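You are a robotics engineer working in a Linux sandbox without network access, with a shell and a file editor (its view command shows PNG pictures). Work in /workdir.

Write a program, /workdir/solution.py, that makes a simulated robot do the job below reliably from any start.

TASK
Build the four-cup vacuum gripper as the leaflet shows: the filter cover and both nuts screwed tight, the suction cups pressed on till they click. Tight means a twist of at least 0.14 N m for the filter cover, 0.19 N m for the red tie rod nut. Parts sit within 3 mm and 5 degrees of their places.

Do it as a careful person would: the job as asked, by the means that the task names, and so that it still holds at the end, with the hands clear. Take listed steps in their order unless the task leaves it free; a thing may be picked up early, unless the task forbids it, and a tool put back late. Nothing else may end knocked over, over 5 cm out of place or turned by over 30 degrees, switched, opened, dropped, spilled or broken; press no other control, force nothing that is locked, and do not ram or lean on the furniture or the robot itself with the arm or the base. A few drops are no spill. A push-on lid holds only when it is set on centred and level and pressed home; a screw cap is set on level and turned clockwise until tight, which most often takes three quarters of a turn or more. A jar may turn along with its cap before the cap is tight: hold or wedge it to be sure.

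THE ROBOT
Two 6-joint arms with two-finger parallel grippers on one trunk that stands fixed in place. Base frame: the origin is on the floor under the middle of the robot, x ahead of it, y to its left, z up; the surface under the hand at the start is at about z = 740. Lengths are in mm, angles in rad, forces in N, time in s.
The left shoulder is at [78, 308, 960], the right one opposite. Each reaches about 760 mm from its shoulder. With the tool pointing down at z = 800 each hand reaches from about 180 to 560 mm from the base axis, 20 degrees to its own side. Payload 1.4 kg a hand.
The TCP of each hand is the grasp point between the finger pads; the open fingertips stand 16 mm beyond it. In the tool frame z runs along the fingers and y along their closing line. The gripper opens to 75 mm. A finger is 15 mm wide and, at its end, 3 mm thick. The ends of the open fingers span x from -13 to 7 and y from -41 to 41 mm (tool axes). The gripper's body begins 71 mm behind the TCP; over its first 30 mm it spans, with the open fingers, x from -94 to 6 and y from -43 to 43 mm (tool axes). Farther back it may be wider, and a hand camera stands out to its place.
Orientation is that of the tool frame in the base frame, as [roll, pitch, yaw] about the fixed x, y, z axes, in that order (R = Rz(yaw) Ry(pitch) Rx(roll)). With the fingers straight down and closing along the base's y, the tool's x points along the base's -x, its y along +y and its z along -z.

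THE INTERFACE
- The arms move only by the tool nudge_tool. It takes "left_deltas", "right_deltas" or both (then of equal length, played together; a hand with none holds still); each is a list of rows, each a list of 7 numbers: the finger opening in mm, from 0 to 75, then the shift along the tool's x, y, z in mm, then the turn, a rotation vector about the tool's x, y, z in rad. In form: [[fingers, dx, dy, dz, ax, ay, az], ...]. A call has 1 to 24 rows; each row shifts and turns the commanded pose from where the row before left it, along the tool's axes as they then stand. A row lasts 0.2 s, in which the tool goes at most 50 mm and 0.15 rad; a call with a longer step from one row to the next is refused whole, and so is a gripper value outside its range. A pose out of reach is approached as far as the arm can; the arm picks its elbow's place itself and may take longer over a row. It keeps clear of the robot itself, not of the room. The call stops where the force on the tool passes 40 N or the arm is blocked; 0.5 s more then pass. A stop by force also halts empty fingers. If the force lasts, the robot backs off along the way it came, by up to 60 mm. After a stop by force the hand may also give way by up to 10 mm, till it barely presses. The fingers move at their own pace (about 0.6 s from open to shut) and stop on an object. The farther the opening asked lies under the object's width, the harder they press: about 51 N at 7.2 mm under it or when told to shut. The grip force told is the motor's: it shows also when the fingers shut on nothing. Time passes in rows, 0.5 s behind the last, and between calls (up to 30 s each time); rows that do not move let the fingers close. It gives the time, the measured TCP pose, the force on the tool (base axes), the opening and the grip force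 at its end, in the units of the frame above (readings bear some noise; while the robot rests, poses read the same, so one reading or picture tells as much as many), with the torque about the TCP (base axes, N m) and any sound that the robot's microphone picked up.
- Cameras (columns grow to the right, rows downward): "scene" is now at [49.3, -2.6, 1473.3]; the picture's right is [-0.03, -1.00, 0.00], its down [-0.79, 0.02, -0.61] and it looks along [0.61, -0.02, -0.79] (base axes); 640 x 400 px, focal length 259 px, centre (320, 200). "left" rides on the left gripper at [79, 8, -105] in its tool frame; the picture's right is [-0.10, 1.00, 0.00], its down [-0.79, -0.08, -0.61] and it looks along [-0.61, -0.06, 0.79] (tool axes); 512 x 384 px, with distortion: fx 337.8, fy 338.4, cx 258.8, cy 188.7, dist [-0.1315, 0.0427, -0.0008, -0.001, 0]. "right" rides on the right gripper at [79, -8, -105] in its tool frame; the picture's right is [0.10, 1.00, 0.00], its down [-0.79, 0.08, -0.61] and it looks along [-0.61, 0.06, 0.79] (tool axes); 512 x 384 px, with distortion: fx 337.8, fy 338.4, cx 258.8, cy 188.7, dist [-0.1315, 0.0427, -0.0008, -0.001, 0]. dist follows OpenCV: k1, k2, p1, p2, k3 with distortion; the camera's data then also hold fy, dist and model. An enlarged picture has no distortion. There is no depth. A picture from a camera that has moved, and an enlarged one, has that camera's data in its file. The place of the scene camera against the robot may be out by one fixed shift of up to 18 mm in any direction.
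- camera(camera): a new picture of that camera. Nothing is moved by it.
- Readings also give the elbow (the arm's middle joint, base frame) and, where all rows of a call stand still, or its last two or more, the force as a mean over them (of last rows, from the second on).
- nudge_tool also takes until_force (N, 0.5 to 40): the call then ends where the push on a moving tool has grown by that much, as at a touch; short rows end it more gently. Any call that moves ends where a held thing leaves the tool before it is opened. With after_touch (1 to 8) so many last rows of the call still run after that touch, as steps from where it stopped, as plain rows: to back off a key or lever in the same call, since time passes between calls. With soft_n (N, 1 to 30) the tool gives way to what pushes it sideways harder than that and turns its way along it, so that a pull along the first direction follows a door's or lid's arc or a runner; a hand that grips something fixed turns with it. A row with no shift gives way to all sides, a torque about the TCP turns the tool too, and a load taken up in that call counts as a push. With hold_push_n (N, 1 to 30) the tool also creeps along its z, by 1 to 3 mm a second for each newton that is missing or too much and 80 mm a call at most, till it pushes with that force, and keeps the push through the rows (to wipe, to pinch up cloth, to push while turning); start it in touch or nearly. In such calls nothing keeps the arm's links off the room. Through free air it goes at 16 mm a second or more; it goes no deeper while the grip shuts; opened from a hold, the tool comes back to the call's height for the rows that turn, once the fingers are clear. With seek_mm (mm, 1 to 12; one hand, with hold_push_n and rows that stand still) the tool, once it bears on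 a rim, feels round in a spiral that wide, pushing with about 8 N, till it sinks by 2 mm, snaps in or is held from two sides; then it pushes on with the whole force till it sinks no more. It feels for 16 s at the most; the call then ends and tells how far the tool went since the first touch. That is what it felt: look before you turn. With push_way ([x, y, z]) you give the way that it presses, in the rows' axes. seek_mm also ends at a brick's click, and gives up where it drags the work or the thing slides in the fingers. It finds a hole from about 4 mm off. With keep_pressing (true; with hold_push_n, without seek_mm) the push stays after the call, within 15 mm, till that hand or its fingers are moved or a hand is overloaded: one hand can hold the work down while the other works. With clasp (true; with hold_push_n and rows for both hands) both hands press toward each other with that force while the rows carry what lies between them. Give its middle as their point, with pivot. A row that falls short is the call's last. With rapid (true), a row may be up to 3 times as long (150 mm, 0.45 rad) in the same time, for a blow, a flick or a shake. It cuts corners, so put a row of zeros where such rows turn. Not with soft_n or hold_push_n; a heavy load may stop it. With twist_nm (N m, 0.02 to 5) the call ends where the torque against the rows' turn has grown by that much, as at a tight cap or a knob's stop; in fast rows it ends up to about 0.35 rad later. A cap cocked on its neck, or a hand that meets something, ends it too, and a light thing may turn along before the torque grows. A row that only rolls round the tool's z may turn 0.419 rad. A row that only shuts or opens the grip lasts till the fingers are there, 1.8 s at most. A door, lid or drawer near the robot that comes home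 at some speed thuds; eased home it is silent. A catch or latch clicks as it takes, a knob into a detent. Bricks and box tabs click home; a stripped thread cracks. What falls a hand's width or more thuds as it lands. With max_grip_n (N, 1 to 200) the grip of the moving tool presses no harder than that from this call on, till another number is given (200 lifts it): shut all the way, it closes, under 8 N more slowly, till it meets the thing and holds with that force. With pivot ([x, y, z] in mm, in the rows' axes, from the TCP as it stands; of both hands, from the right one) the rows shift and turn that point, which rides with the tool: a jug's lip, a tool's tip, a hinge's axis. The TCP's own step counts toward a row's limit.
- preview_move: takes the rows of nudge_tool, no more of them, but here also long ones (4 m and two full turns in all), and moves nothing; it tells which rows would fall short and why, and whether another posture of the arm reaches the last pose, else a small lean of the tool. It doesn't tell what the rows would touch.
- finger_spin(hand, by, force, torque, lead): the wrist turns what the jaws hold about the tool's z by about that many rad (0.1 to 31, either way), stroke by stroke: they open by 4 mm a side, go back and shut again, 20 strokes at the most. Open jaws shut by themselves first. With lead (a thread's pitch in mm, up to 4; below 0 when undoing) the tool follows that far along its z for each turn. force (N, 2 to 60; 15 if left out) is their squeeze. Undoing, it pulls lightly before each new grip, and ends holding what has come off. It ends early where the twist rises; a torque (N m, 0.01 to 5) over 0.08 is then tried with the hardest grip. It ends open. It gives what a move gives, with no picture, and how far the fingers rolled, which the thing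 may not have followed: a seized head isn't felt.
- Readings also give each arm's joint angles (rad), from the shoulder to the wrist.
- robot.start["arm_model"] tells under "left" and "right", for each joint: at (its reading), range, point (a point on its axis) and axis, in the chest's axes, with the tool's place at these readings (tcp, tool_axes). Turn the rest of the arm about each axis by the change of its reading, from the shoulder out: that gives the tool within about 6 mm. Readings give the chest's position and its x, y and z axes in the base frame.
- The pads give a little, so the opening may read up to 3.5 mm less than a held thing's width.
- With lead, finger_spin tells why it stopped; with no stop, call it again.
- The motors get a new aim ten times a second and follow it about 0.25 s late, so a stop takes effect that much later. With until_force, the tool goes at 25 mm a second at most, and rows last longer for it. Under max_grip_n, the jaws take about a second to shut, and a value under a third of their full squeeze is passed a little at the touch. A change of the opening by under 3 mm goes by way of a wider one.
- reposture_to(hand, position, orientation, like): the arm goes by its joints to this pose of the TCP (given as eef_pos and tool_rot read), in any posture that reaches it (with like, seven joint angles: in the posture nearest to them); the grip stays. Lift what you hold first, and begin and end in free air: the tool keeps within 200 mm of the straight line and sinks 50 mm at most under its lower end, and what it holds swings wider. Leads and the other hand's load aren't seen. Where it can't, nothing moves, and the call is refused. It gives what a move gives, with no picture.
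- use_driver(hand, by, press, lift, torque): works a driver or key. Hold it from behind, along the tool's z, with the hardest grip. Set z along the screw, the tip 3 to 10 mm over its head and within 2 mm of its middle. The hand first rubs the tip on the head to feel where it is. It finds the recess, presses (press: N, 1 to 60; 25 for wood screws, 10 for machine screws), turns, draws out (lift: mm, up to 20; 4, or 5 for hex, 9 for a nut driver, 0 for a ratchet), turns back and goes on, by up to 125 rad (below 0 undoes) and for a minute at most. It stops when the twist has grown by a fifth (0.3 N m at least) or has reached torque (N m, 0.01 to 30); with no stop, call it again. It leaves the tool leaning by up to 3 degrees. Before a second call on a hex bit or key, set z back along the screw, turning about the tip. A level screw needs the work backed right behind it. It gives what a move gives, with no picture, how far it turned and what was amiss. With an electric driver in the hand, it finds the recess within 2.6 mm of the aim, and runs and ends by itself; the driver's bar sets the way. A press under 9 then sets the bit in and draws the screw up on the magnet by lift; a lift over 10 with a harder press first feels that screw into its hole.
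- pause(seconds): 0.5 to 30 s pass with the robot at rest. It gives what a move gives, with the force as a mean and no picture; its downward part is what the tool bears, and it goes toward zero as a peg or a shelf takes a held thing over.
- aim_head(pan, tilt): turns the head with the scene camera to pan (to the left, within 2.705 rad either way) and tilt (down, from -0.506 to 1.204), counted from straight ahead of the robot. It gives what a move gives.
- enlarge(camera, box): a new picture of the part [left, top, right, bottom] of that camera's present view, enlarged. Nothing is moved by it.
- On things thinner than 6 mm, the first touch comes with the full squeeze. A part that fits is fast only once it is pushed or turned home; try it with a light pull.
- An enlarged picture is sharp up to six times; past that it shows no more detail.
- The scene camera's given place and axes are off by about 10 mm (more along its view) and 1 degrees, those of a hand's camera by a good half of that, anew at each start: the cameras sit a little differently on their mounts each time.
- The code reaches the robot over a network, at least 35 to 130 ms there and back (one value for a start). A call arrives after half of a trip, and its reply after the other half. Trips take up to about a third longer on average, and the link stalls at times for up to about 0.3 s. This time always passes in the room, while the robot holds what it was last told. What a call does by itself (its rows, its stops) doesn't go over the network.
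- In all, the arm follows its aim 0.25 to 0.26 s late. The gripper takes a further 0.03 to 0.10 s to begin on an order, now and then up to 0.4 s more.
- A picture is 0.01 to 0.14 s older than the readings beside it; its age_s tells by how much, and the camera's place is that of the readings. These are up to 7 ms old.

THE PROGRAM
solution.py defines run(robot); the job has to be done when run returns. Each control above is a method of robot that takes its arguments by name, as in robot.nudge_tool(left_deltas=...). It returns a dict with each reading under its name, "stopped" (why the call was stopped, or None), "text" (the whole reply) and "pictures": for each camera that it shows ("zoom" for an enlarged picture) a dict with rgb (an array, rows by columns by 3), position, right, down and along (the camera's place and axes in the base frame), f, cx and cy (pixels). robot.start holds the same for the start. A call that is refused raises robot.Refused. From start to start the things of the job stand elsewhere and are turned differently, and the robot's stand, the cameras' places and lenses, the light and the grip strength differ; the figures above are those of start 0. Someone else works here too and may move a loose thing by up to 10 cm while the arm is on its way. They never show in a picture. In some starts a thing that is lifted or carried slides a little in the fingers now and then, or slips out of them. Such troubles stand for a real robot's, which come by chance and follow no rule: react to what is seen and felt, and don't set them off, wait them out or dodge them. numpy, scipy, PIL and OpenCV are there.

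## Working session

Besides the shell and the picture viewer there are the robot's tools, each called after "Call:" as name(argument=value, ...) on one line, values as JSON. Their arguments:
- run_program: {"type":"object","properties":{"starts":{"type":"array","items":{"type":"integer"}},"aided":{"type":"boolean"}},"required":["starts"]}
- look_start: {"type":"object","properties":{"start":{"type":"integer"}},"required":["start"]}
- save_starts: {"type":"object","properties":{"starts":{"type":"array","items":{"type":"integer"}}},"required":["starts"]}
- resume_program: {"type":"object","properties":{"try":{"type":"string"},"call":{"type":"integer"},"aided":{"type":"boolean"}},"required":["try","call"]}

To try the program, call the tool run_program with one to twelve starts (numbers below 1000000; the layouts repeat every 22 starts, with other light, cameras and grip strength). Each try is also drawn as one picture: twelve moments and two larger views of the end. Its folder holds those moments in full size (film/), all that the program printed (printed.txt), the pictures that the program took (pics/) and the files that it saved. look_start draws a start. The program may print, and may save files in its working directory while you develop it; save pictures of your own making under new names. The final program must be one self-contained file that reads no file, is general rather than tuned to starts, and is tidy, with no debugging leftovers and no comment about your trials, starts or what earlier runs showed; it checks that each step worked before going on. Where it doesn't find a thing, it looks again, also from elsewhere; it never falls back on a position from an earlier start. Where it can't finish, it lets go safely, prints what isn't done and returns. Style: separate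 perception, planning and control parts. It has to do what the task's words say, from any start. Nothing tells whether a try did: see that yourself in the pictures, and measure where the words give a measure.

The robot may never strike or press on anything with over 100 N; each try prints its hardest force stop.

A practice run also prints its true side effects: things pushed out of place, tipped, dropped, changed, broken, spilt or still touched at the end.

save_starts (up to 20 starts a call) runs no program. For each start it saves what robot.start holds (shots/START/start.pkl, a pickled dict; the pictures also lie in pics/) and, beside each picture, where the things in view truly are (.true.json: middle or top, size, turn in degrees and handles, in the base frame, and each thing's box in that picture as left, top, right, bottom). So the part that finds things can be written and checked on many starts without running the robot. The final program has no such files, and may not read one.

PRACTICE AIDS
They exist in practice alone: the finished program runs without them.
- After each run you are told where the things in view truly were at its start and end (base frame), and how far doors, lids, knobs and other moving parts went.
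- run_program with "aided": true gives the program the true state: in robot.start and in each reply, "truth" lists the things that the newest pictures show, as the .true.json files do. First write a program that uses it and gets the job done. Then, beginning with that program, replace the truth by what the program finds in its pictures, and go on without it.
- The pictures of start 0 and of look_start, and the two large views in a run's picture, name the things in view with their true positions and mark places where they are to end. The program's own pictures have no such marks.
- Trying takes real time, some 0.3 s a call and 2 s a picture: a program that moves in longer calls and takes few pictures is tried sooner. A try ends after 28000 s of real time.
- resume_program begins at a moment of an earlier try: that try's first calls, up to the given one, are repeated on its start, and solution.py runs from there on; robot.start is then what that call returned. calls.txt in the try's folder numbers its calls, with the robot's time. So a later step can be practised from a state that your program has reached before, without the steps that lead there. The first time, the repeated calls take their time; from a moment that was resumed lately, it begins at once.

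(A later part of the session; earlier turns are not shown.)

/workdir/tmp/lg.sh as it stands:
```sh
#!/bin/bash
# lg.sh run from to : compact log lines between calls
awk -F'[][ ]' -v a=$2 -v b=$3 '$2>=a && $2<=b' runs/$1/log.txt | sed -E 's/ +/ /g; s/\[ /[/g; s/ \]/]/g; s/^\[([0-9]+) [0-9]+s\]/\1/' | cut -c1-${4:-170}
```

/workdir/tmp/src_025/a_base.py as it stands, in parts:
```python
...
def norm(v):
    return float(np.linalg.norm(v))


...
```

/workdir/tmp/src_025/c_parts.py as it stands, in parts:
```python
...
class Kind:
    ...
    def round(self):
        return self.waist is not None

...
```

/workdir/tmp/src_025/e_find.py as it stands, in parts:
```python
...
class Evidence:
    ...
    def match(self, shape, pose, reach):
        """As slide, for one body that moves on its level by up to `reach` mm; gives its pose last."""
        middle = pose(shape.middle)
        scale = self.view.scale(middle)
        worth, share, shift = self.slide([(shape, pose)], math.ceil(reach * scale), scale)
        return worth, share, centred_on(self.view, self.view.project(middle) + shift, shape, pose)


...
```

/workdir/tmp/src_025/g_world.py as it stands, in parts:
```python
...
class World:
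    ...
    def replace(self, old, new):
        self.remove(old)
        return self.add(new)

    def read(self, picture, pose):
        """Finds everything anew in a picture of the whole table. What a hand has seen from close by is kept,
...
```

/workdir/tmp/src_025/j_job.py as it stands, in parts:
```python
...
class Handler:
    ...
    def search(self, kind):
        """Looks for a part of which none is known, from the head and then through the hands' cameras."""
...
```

View /workdir/tmp/a.png

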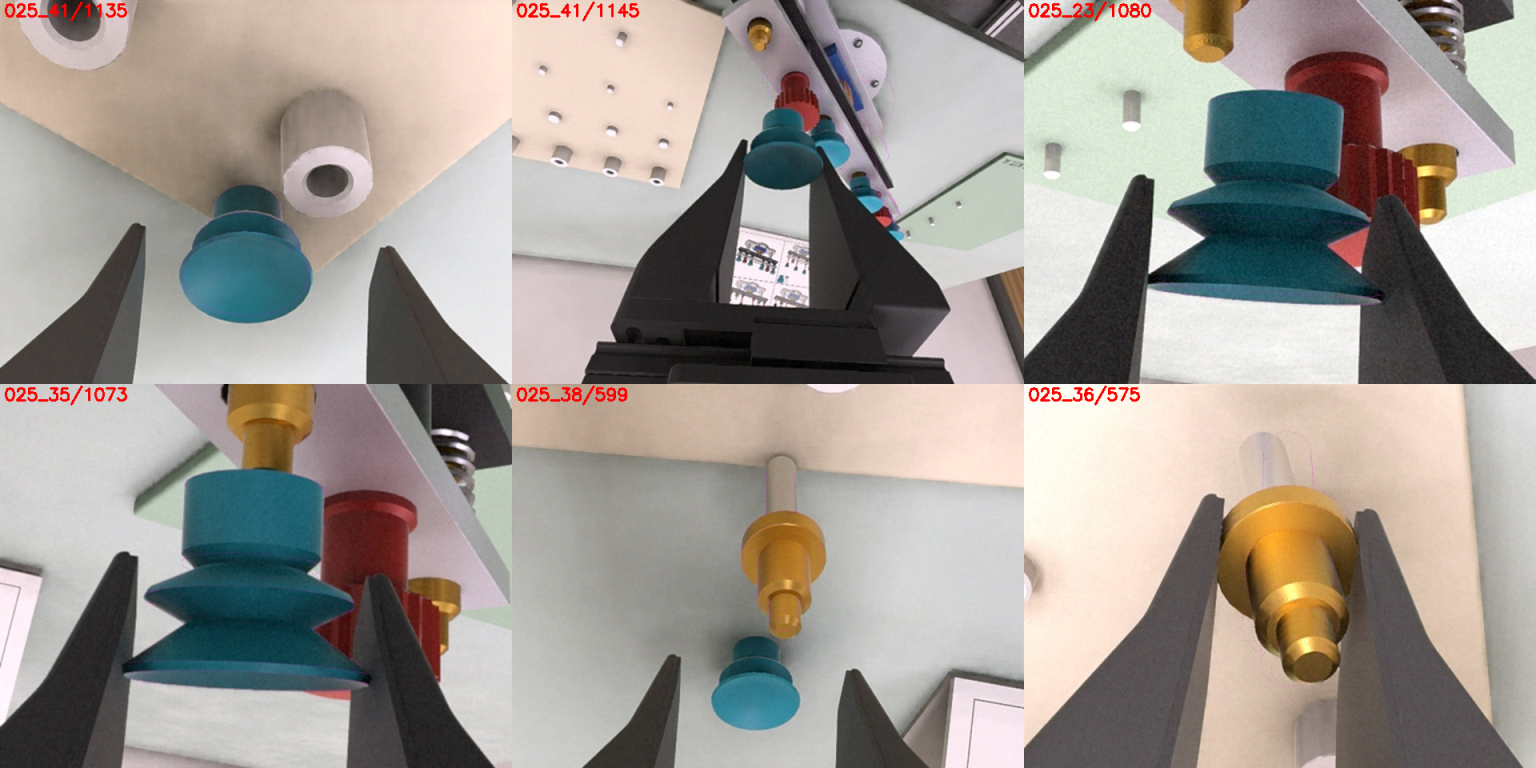

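```bash
cd /workdir && cat > tmp/stat2.py <<'E'
import re,glob,sys,collections,numpy as np
C=collections.defaultdict(collections.Counter); E=collections.defaultdict(list)
def arr(s): return np.array(s.split(),float)
for f in sorted(sum([glob.glob(f'/workdir/runs/{r}_*/log.txt') for r in sys.argv[1:]],[])):
    lines=open(f).read().splitlines(); run=f.split('/')[-2]; kind=None
    for i,l in enumerate(lines):
        m=re.search(r'CHECKPOINT before (\D+?) -?\d',l)
        if m: kind=m.group(1); n=0
        if '] before ' in l:
            n+=1; seq=[]
            for l2 in lines[i+1:]:
                w=l2.split('] ',1)[1].split()[0]
                if w not in ('tap','seek','press','TAP','SHORT','turned','pull'): break
                seq.append(w)
            nxt=[x for x in lines[i+1+len(seq):i+4+len(seq)]]
            ok=any('VERIFY' in x for x in nxt[:2])
            key=('seek' if 'seek' in seq else f'tap{seq.count("TAP") or ""}')+(' ok' if ok else ' FAIL')
            C[kind][key]+=1
            e=arr(re.findall(r'\[([^\[\]]*)\]',l)[2]); E[kind].append((np.hypot(*e[:2]),key))
for k in C: print(k,dict(sorted(C[k].items())))
E
./py tmp/stat2.py 025; grep -h "^\[[0-9]* [0-9]*s\]   \(tap\|seek\|press\)" runs/025_start2[2346]/log.txt runs/025_start3[568]/log.txt -n | head -0; for r in 22 24 26 36 38; do awk '/before suction cup -40/{f=1} f' runs/025_start$r/log.txt | grep "  tap\|  seek\|  press" | sed -E 's/ +/ /g' | cut -c1-130 | head -9; echo; done
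```

```text
filter element {'seek FAIL': 3, 'seek ok': 2, 'tap FAIL': 3, 'tap ok': 10}
filter cover {'seek ok': 1, 'tap ok': 10}
spacer {'seek FAIL': 1, 'seek ok': 7, 'tap ok': 16}
carrier bar {'seek FAIL': 2, 'seek ok': 4, 'tap ok': 7}
spring {'tap1 ok': 35, 'tap2 ok': 6, 'tap3 ok': 1, 'tap4 ok': 1, 'tap8 FAIL': 21, 'tap8 ok': 1}
plunger {'seek FAIL': 10, 'seek ok': 9, 'tap FAIL': 8, 'tap ok': 38}
keeper bar {'seek FAIL': 4, 'seek ok': 3, 'tap ok': 8}
nut {'seek ok': 1, 'tap ok': 21}
suction cup {'seek FAIL': 22, 'seek ok': 41}
[1018 1899s] tap [0.78 0.69 6.66] [ 0.3 -0.1 0. ] [-0.3, 0.4, 2.0] 
[1019 1902s] seek [-0.79 0.19 1.56] [ 0.4 -0.2 0.1] [0.3, -0.2, 0.3] 
[1040 1935s] tap [-0.02 0.34 1.39] [-0. -0. -0.3] [-0.2, -1.5, 0.9] 
[1041 1936s] seek [0.07 0.41 0.83] [ 0.1 -0.3 -0.3] [0.3, 0.2, -0.9] 
[1080 2001s] tap [ 0.35 -0.12 0.66] [0. 0. 0.] [0.3, 0.2, 1.4] 
[1081 2003s] seek [-0.34 0.08 0.06] [0. 0.2 0. ] [-0.4, -0.4, -0.5] 
[1122 2073s] tap [-0.18 1.08 2.07] [ 0.1 -0. 0.1] [-0.6, 0.7, 2.1] 
[1123 2075s] seek [-1.14 0.61 1.64] [ 1.1 0.7 -0.2] [1.0, 0.4, -0.1] 

[1104 2090s] tap [0.19 0.06 1.03] [-0.1 -0.1 0.1] [-0.2, -1.3, 0.7] 
[1105 2092s] seek [-0.4 -0.23 0.41] [-0.2 -0. -0. ] [-0.1, 0.1, -0.6] 
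[1127 2129s] tap [1.95 2.11 8.06] [ 0.7 -0.7 0.1] [0.1, 0.3, 3.3] 
[1128 2146s] seek [3.41 0.83 6.75] [ 3.2 -2.1 0.3] [-0.8, 0.1, 4.5] 
[1129 2148s] press 8 [3.71 0.53 6.26] [ 3.1 -2.1 0.2] [0.3, 0.6, 10.3] 30.4 
[1130 2149s] press 12 [3.52 0.44 5.39] [ 2.8 -2.1 0.3] [-1.1, 0.7, 12.6] 30.4 
[1131 2150s] press 16 [ 3.79 -1.39 -4.55] [ 2.4 -2.1 0.4] [0.3, 0.9, 11.8] 30.4 
[1169 2212s] tap [0.27 0.97 6.17] [ 0.4 -0.2 0. ] [1.0, 0.8, 1.4] 
[1170 2215s] seek [ 0.21 -0.01 -0.09] [ 0.4 -0.3 -0. ] [-0.3, -0.5, -1.0] 

[1186 2037s] tap [-0.43 0.37 1.1 ] [-0. -0.1 0.1] [-0.9, -0.4, 2.6] 
[1187 2038s] seek [-0.74 0.8 0.34] [-0.1 -0.3 0.2] [0.0, -0.4, -0.6] 
[1209 2076s] tap [-0.1 -0. 2.13] [ 0.1 -0. -0.1] [-0.6, -0.7, 0.4] 
[1210 2078s] seek [-0.18 -0.01 0.28] [ 0. 0.2 -0.1] [-0.6, -0.9, 0.4] 
[1232 2114s] tap [1.43 0.75 4.34] [ 0.2 -0.1 -0. ] [0.6, 0.6, 0.6] 
[1233 2116s] seek [0.89 1.79 0.62] [ 0.7 -0.4 0.1] [-0.7, 0.2, -0.1] 
[1254 2148s] tap [0.39 0.46 1.39] [ 0.2 -0.1 -0.1] [-0.4, 0.1, 0.2] 
[1255 2150s] seek [-0.49 -0.14 0.08] [ 0.1 -0.1 -0.1] [0.0, 0.2, -0.3] 

[1067 2018s] tap [0.46 1.03 6.09] [ 0.2 -0.2 -0.2] [1.4, 1.5, 1.1] 
[1068 2020s] seek [-0.1 -0.05 0.61] [ 0.2 -0.2 -0.2] [-0.6, 0.5, -1.3] 
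[1089 2055s] tap [1.21 0.19 3.48] [ 0.2 -0.3 -0.1] [-0.9, 0.4, 1.1] 
[1090 2057s] seek [-1.14 0.33 0.16] [ 0.2 0. -0.1] [0.4, -0.4, -0.1] 
[1112 2095s] tap [0.75 1.13 7.37] [ 0.4 -0.1 0.1] [-0.6, -0.1, 3.0] 
[1113 2112s] seek [1.14 1.37 6.54] [ 2.7 -0.6 -0.2] [0.4, -0.7, 5.9] 
[1114 2113s] press 8 [1.04 0.76 5.65] [ 2.7 -0.8 0.2] [-0.3, -0.6, 6.5] 30.4 
[1115 2115s] press 12 [0.86 0.05 4.75] [ 2.4 -0.6 0.5] [-1.2, -0.8, 10.5] 30.4 
[1116 2116s] press 16 [ 0.28 -0.07 4.01] [ 2.3 -0.4 0.7] [-1.1, 0.8, 14.5] 30.4 

[1147 2135s] tap [ 1.49 -0.05 1.89] [ 0.3 -0.3 -0.1] [-2.0, -3.2, -0.8] 
[1148 2139s] seek [0.47 0.65 0.15] [ 0.7 -0.5 0. ] [2.3, 3.1, 1.0] 
[1169 2173s] tap [ 1.09 -0.95 0.99] [ 0.2 -0.2 -0.1] [-1.1, -0.3, 0.0] 
[1170 2175s] seek [ 0.51 -0.97 -0.1 ] [ 0. -0.1 0. ] [0.3, 0.8, 0.4] 
[1191 2209s] tap [1.64 0.41 1.67] [ 0.3 -0.2 0.2] [1.7, 3.0, 1.8] 
[1192 2211s] seek [1.33 1.25 0.5 ] [ 0.5 -0.6 0.2] [-0.2, 0.4, -1.0] 
[1230 2276s] tap [ 0.71 -0.38 1.02] [ 0.2 -0.2 -0.2] [0.7, 1.9, 1.4] 
[1231 2277s] seek [-0.7 -0.72 0.62] [ 0.3 -0.1 0.1] [0.1, 1.3, 0.6] 
```

```bash
cd /workdir && for r in 22 23 24 26 30 31 35 36 37 38 41; do echo -n "$r: "; grep "TAP 7" runs/025_start$r/log.txt | cut -d' ' -f1 | tr '\n' ' '; echo; done; tmp/lg.sh 025_start37 445 548 130 | grep -v "TAP [2356]"; tmp/lg.sh 025_start31 485 529 130
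```

```text
22: [412 [507 
23: [440 [540 
24: [561 
26: [531 [644 
30: [524 [614 
31: 
35: [440 
36: 
37: [481 [512 [544 [673 [704 [779 [810 [841 
38: [417 [472 
41: [432 [539 
446 again [-1.42 1.48 -4.23] [0.4 0.7 -0.1]
448 at grip [0.32 0.35 -1.73] [0.2 0. 0.]
451 load 0.48 [2.04 -0.07 0.01] [0. -0. -0.] at [1.45 -0.07 10.8] 16.8 TRUE[-2.7 27.9 0.8] tilt1 yaw-173.0
453 assembly 0.67 529 [-0.79 -0.37 -0.31] [0. -0. 0.1] TRUE[-0.1 25.7 0.3] tilt0 yaw96.0
455 assembly 0.68 507 [-0.24 -0.44 -0.12] [0.1 -0. -0.2] TRUE[0.1 26.2 0.1] tilt0 yaw96.0
456 load 0.53 [0.06 0.33 -0.03] [-0. 0. 0.] at [1.52 0.25 10.77] 16.8 TRUE[0.8 27.5 0.3] tilt0 yaw127.0
459 before [0. 0. 0.] [-0.82 0.43 2.92] [0.1 0.2 0.]
460 TAP 0 [0. 0. 0.] [-0.43 -0.04 -0.39] [0. 0.1 0.1] [-1.1, 0.7, 7.2]
463 TAP 1 [1.25 0.25 0.] [3.25 0.13 -0.32] [-0.1 0.1 0.1] [0.6, -0.4, 5.9]
472 TAP 4 [1. 0.25 0.] [4.41 -0.55 -0.17] [-0.3 -0.9 0.1] [-0.2, 0.4, 3.8]
481 TAP 7 [1. 0.25 0.] [2.92 0.05 -0.04] [-0.1 -0.7 -0.] [-0.6, 0.6, 4.6]
486 assembly 0.7 508 [0.17 -0.24 0.03] [0. -0.1 -0.] TRUE[0. 26.4 -0.] tilt0 yaw96.0
487 load 0.51 [0.04 0.01 -0.03] [-0. 0. 0.] at [1.55 0.27 10.73] 16.8 TRUE[-0. 27.4 0.1] tilt0 yaw127.0
490 before [0. 0. 0.] [1.64 -0.29 3.04] [-0.1 -0.4 0.]
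491 TAP 0 [0. 0. 0.] [1.72 -0.47 -0.57] [-0.1 -0.4 0.1] [0.2, 0.0, 7.2]
494 TAP 1 [-0.25 0. 0.] [1.33 -0.27 -0.36] [-0.2 -0.2 0.3] [0.3, 0.4, 4.7]
503 TAP 4 [-0.5 0.25 0.] [3.02 -0.96 -0.48] [-0. -0.7 -0.3] [0.3, 0.5, 5.2]
512 TAP 7 [-0.5 0.25 0.] [3.13 -0.78 -0.47] [-0.2 -0.4 -0.2] [0.0, 0.7, 5.6]
517 assembly 0.68 505 [-0.41 -0.56 -0.06] [0.1 -0. -0.] TRUE[0.4 27. 0.1] tilt0 yaw96.0
518 load 0.53 [0.02 -0. -0.03] [-0. 0. 0.] at [1.58 0.27 10.7] 16.8 TRUE[0.4 27.9 0.6] tilt1 yaw127.0
519 again [-2.52 0.23 -3.44] [0.2 0.8 -0.]
522 before [0. 0. 0.] [0.24 0.12 2.68] [0. 0. -0.1]
523 TAP 0 [0. 0. 0.] [1.51 0.53 -0.63] [0. -0. -0.1] [-0.9, 1.0, 7.3]
526 TAP 1 [-0.5 0. 0.] [2.3 -1.12 -0.48] [0. -0.5 0.4] [-1.1, 0.9, 5.0]
535 TAP 4 [-0.5 0. 0.] [3.68 -0.76 -0.09] [-0.2 -0.8 -0.1] [0.4, 0.2, 4.9]
544 TAP 7 [-0.5 0. 0.] [2.29 -0.46 0.02] [-0.3 -0.5 0.2] [-0.1, -0.3, 4.6]
548 SETBACK the spring does not go into its place
487 SURVEY missing [('spring', 1)] TRUE[-0.3 4.8 -0.] tilt0 yaw-117.0
489 PLAN spring [684.2 -275.21 750.] r dir45 lean48 sl48 op28 > r dir-105 lean48 sl48 op34 2.0 stop
491 sight spring 0.6 0.55 [2.26 1.72 -0.01] [-0.7 0.3 0.1] TRUE[-1.5 6.4 0.] tilt0 yaw15.0
494 at grip [-0.2 -0.15 0.29] [-0.3 -0.1 0.3]
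497 load 0.54 [-0.9 0.71 0.01] [0. 0. -0.] at [-0.25 0.71 9.67] 16.5 TRUE[-1.9 5.4 -1.4] tilt1 yaw14.0
500 load 0.56 [0.09 0.34 0.08] [0. 0.7 -0.] at [-0.16 1.05 9.75] 16.5 TRUE[2.9 10.9 0.1] tilt1 yaw-136.0
500 put down 0.0
507 sight spring 0.42 0.58 [-0.82 0.08 -0.03] [0.3 -0. -0.] TRUE[3.3 10.2 0.] tilt0 yaw-136.0
507 PLAN spring [341.7 -551.21 749.97] r dir0 lean0 sl0 op34 > r dir60 lean0 sl0 op34 0.0 final
509 sight spring 0.5 0.43 [1.27 2.43 -0.] [0.2 -0.1 -0.1] TRUE[2.1 7.8 0.] tilt0 yaw-136.0
512 at grip [-0.95 -0.07 -0.11] [0.2 0.2 -0.2]
515 load 0.54 [-1.03 0.18 -0.04] [0. -0.1 -0.] at [-1.28 0.18 8.26] 16.5 TRUE[2.3 6.6 0.4] tilt0 yaw-137.0
517 assembly 0.8 165 [-1.18 0.27 0.18] [0. 0. 0.1] TRUE[0.8 4.6 -0.2] tilt0 yaw-117.0
519 assembly 0.82 213 [0.9 -0.62 0.07] [0. 0. -0.1] TRUE[-0.1 5.2 -0.1] tilt0 yaw-117.0
520 load 0.57 [0.03 -0.05 -0.03] [0. -0. -0.] at [-1.25 0.13 8.22] 16.5 TRUE[1. 5.2 1.2] tilt1 yaw-77.0
523 before [0. 0. 0.] [0.31 -0.04 3.66] [0. -0.1 0.2]
524 TAP 0 [0. 0. 0.] [1.07 -0.06 -6.77] [0.3 0.1 0.1] [-0.2, 0.4, 0.7]
525 SHORT spring 0.0 [0.87 0.35 -0.96] [0.2 -0. 0.1] [-0.4, -0.5, 2.2]
529 assembly 0.82 347 [-0.45 0.47 0.14] [0. 0.1 0.1] TRUE[0.3 4.7 -0.1] tilt0 yaw-117.0
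529 VERIFY spring 0.8 0.84 TRUE[1.2 5.4 -0.2] tilt0 yaw-76.0
529 CHECKPOINT before plunger -40.0
529 PLAN plunger [383.31 -99.55 770.23] l dir-75 lean12 sl12 op37 > l dir45 lean12 sl12 op37 0.2 final
```

```bash
cd /workdir && cat > tmp/stat3.py <<'E'
import re,glob,sys,collections,numpy as np
np.set_printoptions(precision=2,suppress=True,linewidth=200)
E=collections.defaultdict(list)
def arr(s): return np.array(s.split(),float)
def tr(l):
    m=re.search(r'TRUE\[(.*?)\]',l); return arr(m.group(1)) if m else np.full(3,np.nan)
for f in sorted(sum([glob.glob(f'/workdir/runs/{r}_*/log.txt') for r in sys.argv[1:]],[])):
    lines=open(f).read().splitlines(); run=f.split('/')[-2]; kind=None
    for i,l in enumerate(lines):
        m=re.search(r'CHECKPOINT before (\D+?) (-?\d+)',l)
        if m: kind=m.group(1); st=float(m.group(2))
        m=re.search(r'> (\w).*dir(-?\d+) lean(-?\d+).*final',l)
        if m: hand,d,lean=m.group(1),np.radians(float(m.group(2))),float(m.group(3)); n=0
        if '] assembly' in l: A=tr(l)
        if '] load' in l: L=tr(l); sup=float(l.split()[3])
        if '] before ' in l:
            n+=1
            if i+1>=len(lines): continue
            b=arr(re.findall(r'\[([^\[\]]*)\]',l)[2]); nx=lines[i+1]; g=re.findall(r'\[([^\[\]]*)\]',nx)
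            if 'TAP' in nx: t=arr(g[2]); ok=t[2]<-4.5
            elif ' tap' in nx: t=arr(g[1]); ok=t[2]<{'suction cup':6.9,'nut':11,'filter cover':5.3}.get(kind,-3.5)
            else: continue
            Rm=np.array([[np.cos(d),np.sin(d),0],[-np.sin(d),np.cos(d),0],[0,0,1]])
            E[kind].append((*(Rm@(L-A)),*(Rm@b),ok,lean,n,st,sup))
for k,v in E.items():
    v=np.array(v); good=np.linalg.norm(np.nan_to_num(v[:,:3],nan=99),axis=1)<4; f=v[:,8]==1
    print(k,len(v),'first ok',v[f,6].mean().round(2),'vision bias',np.mean(v[good&f,:3],0) if good.any() else '','sd',np.std(v[good&f,:3],0) if good.any() else '','arm',np.mean(v[f,3:6],0),np.std(v[f,3:6],0))
    if k in('spring','suction cup'):
        for name,m in (('ok',v[:,6]==1),('fail',v[:,6]==0)):
            print('   ',name,m.sum(),'arm',v[m,3:5].mean(0),v[m,3:5].std(0),'total',np.mean(v[m&good,:2]+v[m&good,3:5],0) if good.any() else '', np.percentile(np.linalg.norm(v[m&good,:2]+v[m&good,3:5],axis=1),(10,50,90)) if good.any() else '')
        for lo,hi in ((-50,-7),(-7,7),(7,50)):
            m=(v[:,7]>lo)&(v[:,7]<hi)&f
            if m.any(): print('    lean',lo,hi,m.sum(),v[m,6].mean().round(2),np.mean(v[m&good,:3],0) if (m&good).any() else '')
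E
./py tmp/stat3.py 022 025 2>/dev/null
```

```text
filter element 30 first ok 0.46 vision bias [-0.2   0.01  0.27] sd [0.48 0.46 0.74] arm [-0.01 -0.02  1.22] [0.47 0.42 1.41]
filter cover 21 first ok 0.95 vision bias [-0.02 -0.23 -0.33] sd [0.38 0.38 0.28] arm [-0.14 -0.18  1.24] [0.46 0.47 1.23]
spacer 41 first ok 0.46 vision bias [-0.5   0.01  0.1 ] sd [0.77 0.84 0.75] arm [-0.   -0.04  1.34] [0.54 0.4  1.5 ]
carrier bar 21 first ok 0.42 vision bias [ 0.33 -0.11 -1.26] sd [0.67 0.51 0.69] arm [-0.01  0.3   1.09] [0.45 0.42 1.41]
spring 117 first ok 0.3 vision bias [-0.02  0.1   0.31] sd [0.97 0.88 0.87] arm [ 0.08 -0.05  1.54] [0.46 0.59 1.53]
    ok 35 arm [0.13 0.21] [0.45 0.57] total [0.17 0.58] [0.41 1.05 2.08]
    fail 82 arm [-0.   -0.05] [0.39 0.58] total [ 0.11 -0.12] [0.6  1.43 2.75]
    lean -7 7 67 0.34 [-0.02  0.14  0.36]
    lean 7 50 12 0.08 [-0.03 -0.1   0.06]
plunger 97 first ok 0.48 vision bias [-0.53  0.04 -0.48] sd [0.85 0.89 0.53] arm [0.04 0.01 1.58] [0.38 0.5  1.58]
keeper bar 23 first ok 0.4 vision bias [ 0.59 -0.33 -0.68] sd [0.59 0.66 0.56] arm [0.13 0.24 1.6 ] [0.44 0.46 1.28]
nut 38 first ok 0.97 vision bias [ 0.31  0.07 -1.  ] sd [0.61 0.73 0.51] arm [ 0.03 -0.08  1.43] [0.38 0.6  1.52]
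suction cup 93 first ok 0.9 vision bias [ 0.12  0.08 -0.32] sd [0.57 1.   0.73] arm [0.03 0.02 1.52] [0.38 0.48 1.49]
    ok 84 arm [0.04 0.03] [0.58 0.6 ] total [-0.01 -0.05] [0.6  0.64 0.77]
    fail 9 arm [0.02 0.01] [0.58 0.18] total [0.29 1.1 ] [1.14 1.14 1.14]
    lean -50 -7 4 1.0 
    lean -7 7 45 0.98 [ 0.04 -0.18 -0.1 ]
    lean 7 50 28 0.75 [ 0.43  1.14 -1.2 ]
```

```bash
cd /workdir && cat > tmp/stat4.py <<'E'
import re,glob,sys,collections,numpy as np
np.set_printoptions(precision=2,suppress=True,linewidth=200)
def arr(s): return np.array(s.replace(',',' ').split(),float)
rows=[]
for f in sorted(sum([glob.glob(f'/workdir/runs/{r}_*/log.txt') for r in sys.argv[1:]],[])):
    M={}
    for l in open(f.replace('log','moves')):
        m=re.match(r'\[(\d+) \S+\] \w+ (\w) .* p \[(.*?)\]',l)
        if m: M[int(m.group(1))]=(m.group(2),arr(m.group(3)))
    lines=open(f).read().splitlines()
    for i,l in enumerate(lines):
        if '] before ' in l or '] at grip' in l:
            c=int(l.split()[0][1:]); h,p=M[c]; g=re.findall(r'\[([^\[\]]*)\]',l)
            e=arr(g[2])-arr(g[1])-(0,0,2.5) if 'before' in l else arr(g[1]); ag=0; big=0
            while 'again' in lines[i-1-ag]: big=max(big,np.hypot(*arr(re.findall(r'\[([^\[\]]*)\]',lines[i-1-ag])[1])[:2])); ag+=1
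            rows.append((np.hypot(p[0]-60,p[1]-(300 if h=='l' else -300)),np.hypot(*e[:2]),abs(e[2]),ag,big,'before' in l))
R=np.array(rows)
for b in (1,0):
  for lo,hi in ((150,280),(280,340),(340,400),(400,450),(450,500),(500,550),(550,700)):
    m=(R[:,0]>lo)&(R[:,0]<=hi)&(R[:,5]==b)
    if m.any(): print('seat' if b else 'grip',lo,hi,m.sum(),'lat',np.percentile(R[m,1],(50,90,100)),'z',np.percentile(R[m,2],(50,90,100)),'again',(R[m,3]>0).mean().round(2),'big lat',(R[m,4]>4).sum())
E
./py tmp/stat4.py 025; tmp/lg.sh 025_start26 155 180 150;  tmp/lg.sh 025_start26 366 425 150 | grep -v "load\|assembly\|tap\|before"; tmp/lg.sh 025_start30 400 420 150
```

```text
seat 150 280 15 lat [0.64 0.87 1.2 ] z [0.79 1.59 1.92] again 0.07 big lat 0
seat 280 340 49 lat [0.72 1.68 1.85] z [0.64 1.15 2.17] again 0.04 big lat 0
seat 340 400 120 lat [0.68 1.34 2.45] z [0.75 1.9  3.6 ] again 0.07 big lat 0
seat 400 450 60 lat [0.56 1.39 2.04] z [0.93 2.21 3.95] again 0.12 big lat 1
seat 450 500 32 lat [0.7  1.36 2.13] z [1.21 3.11 3.79] again 0.09 big lat 1
seat 500 550 6 lat [0.35 1.   1.52] z [1.08 1.91 2.15] again 0.33 big lat 0
seat 550 700 14 lat [0.47 1.22 1.46] z [0.94 2.23 2.92] again 0.43 big lat 1
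grip 150 280 23 lat [0.57 1.03 1.28] z [0.41 0.88 1.19] again 0.0 big lat 0
grip 280 340 25 lat [0.94 2.13 2.42] z [0.6  1.22 1.36] again 0.04 big lat 0
grip 340 400 40 lat [0.88 1.95 2.94] z [0.55 1.54 4.75] again 0.08 big lat 0
grip 400 450 63 lat [0.75 1.61 2.58] z [0.6  1.88 3.15] again 0.02 big lat 0
grip 450 500 81 lat [0.88 1.96 2.69] z [0.81 2.06 3.33] again 0.1 big lat 0
grip 500 550 44 lat [0.94 1.72 2.43] z [1.12 2.23 3.31] again 0.2 big lat 2
grip 550 700 57 lat [0.9  1.55 2.55] z [1.26 2.62 3.95] again 0.28 big lat 2
159 sight flange 0.79 0.66 [0.24 -0.61 0.57] [0.1 -0.1 -0.1] TRUE[-8.7 9.9 -0.6] tilt0 yaw68.0
159 CHECKPOINT before filter element 0.0
159 PLAN filter element [430.76 193.22 761.] l dir0 lean0 sl0 op33 > l dir0 lean0 sl0 op33 0.0 final
162 sight filter element 0.0 0.0 [2034.44 967.43 -8.] [0. 0. -0.] TRUE[-2117.2 -971.7 8.] tilt0 yaw-96.0
162 SETBACK the filter element is not where it was
180 SURVEY missing [] TRUE[-8.8 11.1 0.] tilt0 yaw68.0
180 PLAN filter element [356.7 178.61 761.] l dir0 lean0 sl0 op33 > l dir-30 lean0 sl0 op33 0.0 final
367 VERIFY spacer 0.3 0.61 TRUE[-9.5 10.8 -0.2] tilt0 yaw150.0
367 PLAN spacer [702.31 -33.09 761.99] r dir15 lean60 sl60 op39 > r dir0 lean60 sl60 op39 2.3 stop
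370 sight spacer 0.0 0.0 [8683.52 -25008.14 -2749.98] [0.2 -0. -0.] TRUE[-8692.8 25020.3 2750.] tilt0 yaw-172.0
370 SETBACK the spacer is not where it was
388 SURVEY missing [] TRUE[-8.4 10.5 0.] tilt0 yaw57.0
388 PLAN spacer [702.32 -33.09 761.99] l dir-30 lean60 sl60 op39 > l dir-90 lean60 sl60 op39 2.5 stop
390 sight spacer 0.73 0.07 [-0.16 2.09 -0.39] [-0.1 -0.5 0.1] TRUE[-9. 10. 0.4] tilt0 yaw-172.0
391 again [-2.57 2.38 -9.84] [0.6 1.1 0.2]
394 at grip [1.13 -0.91 1.88] [-0.1 -0.2 0.]
399 put down 1.5501327621580003
406 sight spacer 0.0 0.0 [-34159.01 -891.56 -23706.69] [-0. 0. 60.1] TRUE[34080.8 1014.5 23718.7] tilt0 yaw150.0
406 SETBACK the spacer is not where it was
424 SURVEY missing [] TRUE[-8.4 10.5 0.] tilt0 yaw57.0
424 PLAN spacer [483.91 -35.18 761.97] r dir30 lean12 sl12 op39 > r dir0 lean12 sl12 op39 0.3 final
400 assembly 0.81 572 [0.74 0.08 0.16] [0. -0.1 0.2] TRUE[4.3 1.3 -0.2] tilt0 yaw-64.0
400 VERIFY carrier bar 0.8 0.83 TRUE[4.3 1.3 -0.2] tilt0 yaw116.0
400 CHECKPOINT before spring -40.0
400 PLAN spring [556.24 -194.86 758.] r dir-45 lean12 sl12 op34 > r dir90 lean12 sl12 op34 0.3 final
403 sight spring 0.0 0.0 [526.95 206.39 -8.] [0. 0. -0.] TRUE[-439.2 13.5 0.] tilt0 yaw135.0
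403 SETBACK the spring is not where it was
414 SURVEY missing [] TRUE[4.4 1.1 -0.] tilt0 yaw-64.0
414 PLAN spring [486.3 -261.84 758.] r dir0 lean0 sl0 op34 > r dir150 lean0 sl0 op34 0.2 final
416 sight spring 0.58 0.24 [-0.75 -0.47 -0.] [-0.2 0.3 -0.] TRUE[8.4 4.3 -0.] tilt0 yaw59.0
419 at grip [-0.1 -0.03 -0.72] [-0. 0.2 0.]
```

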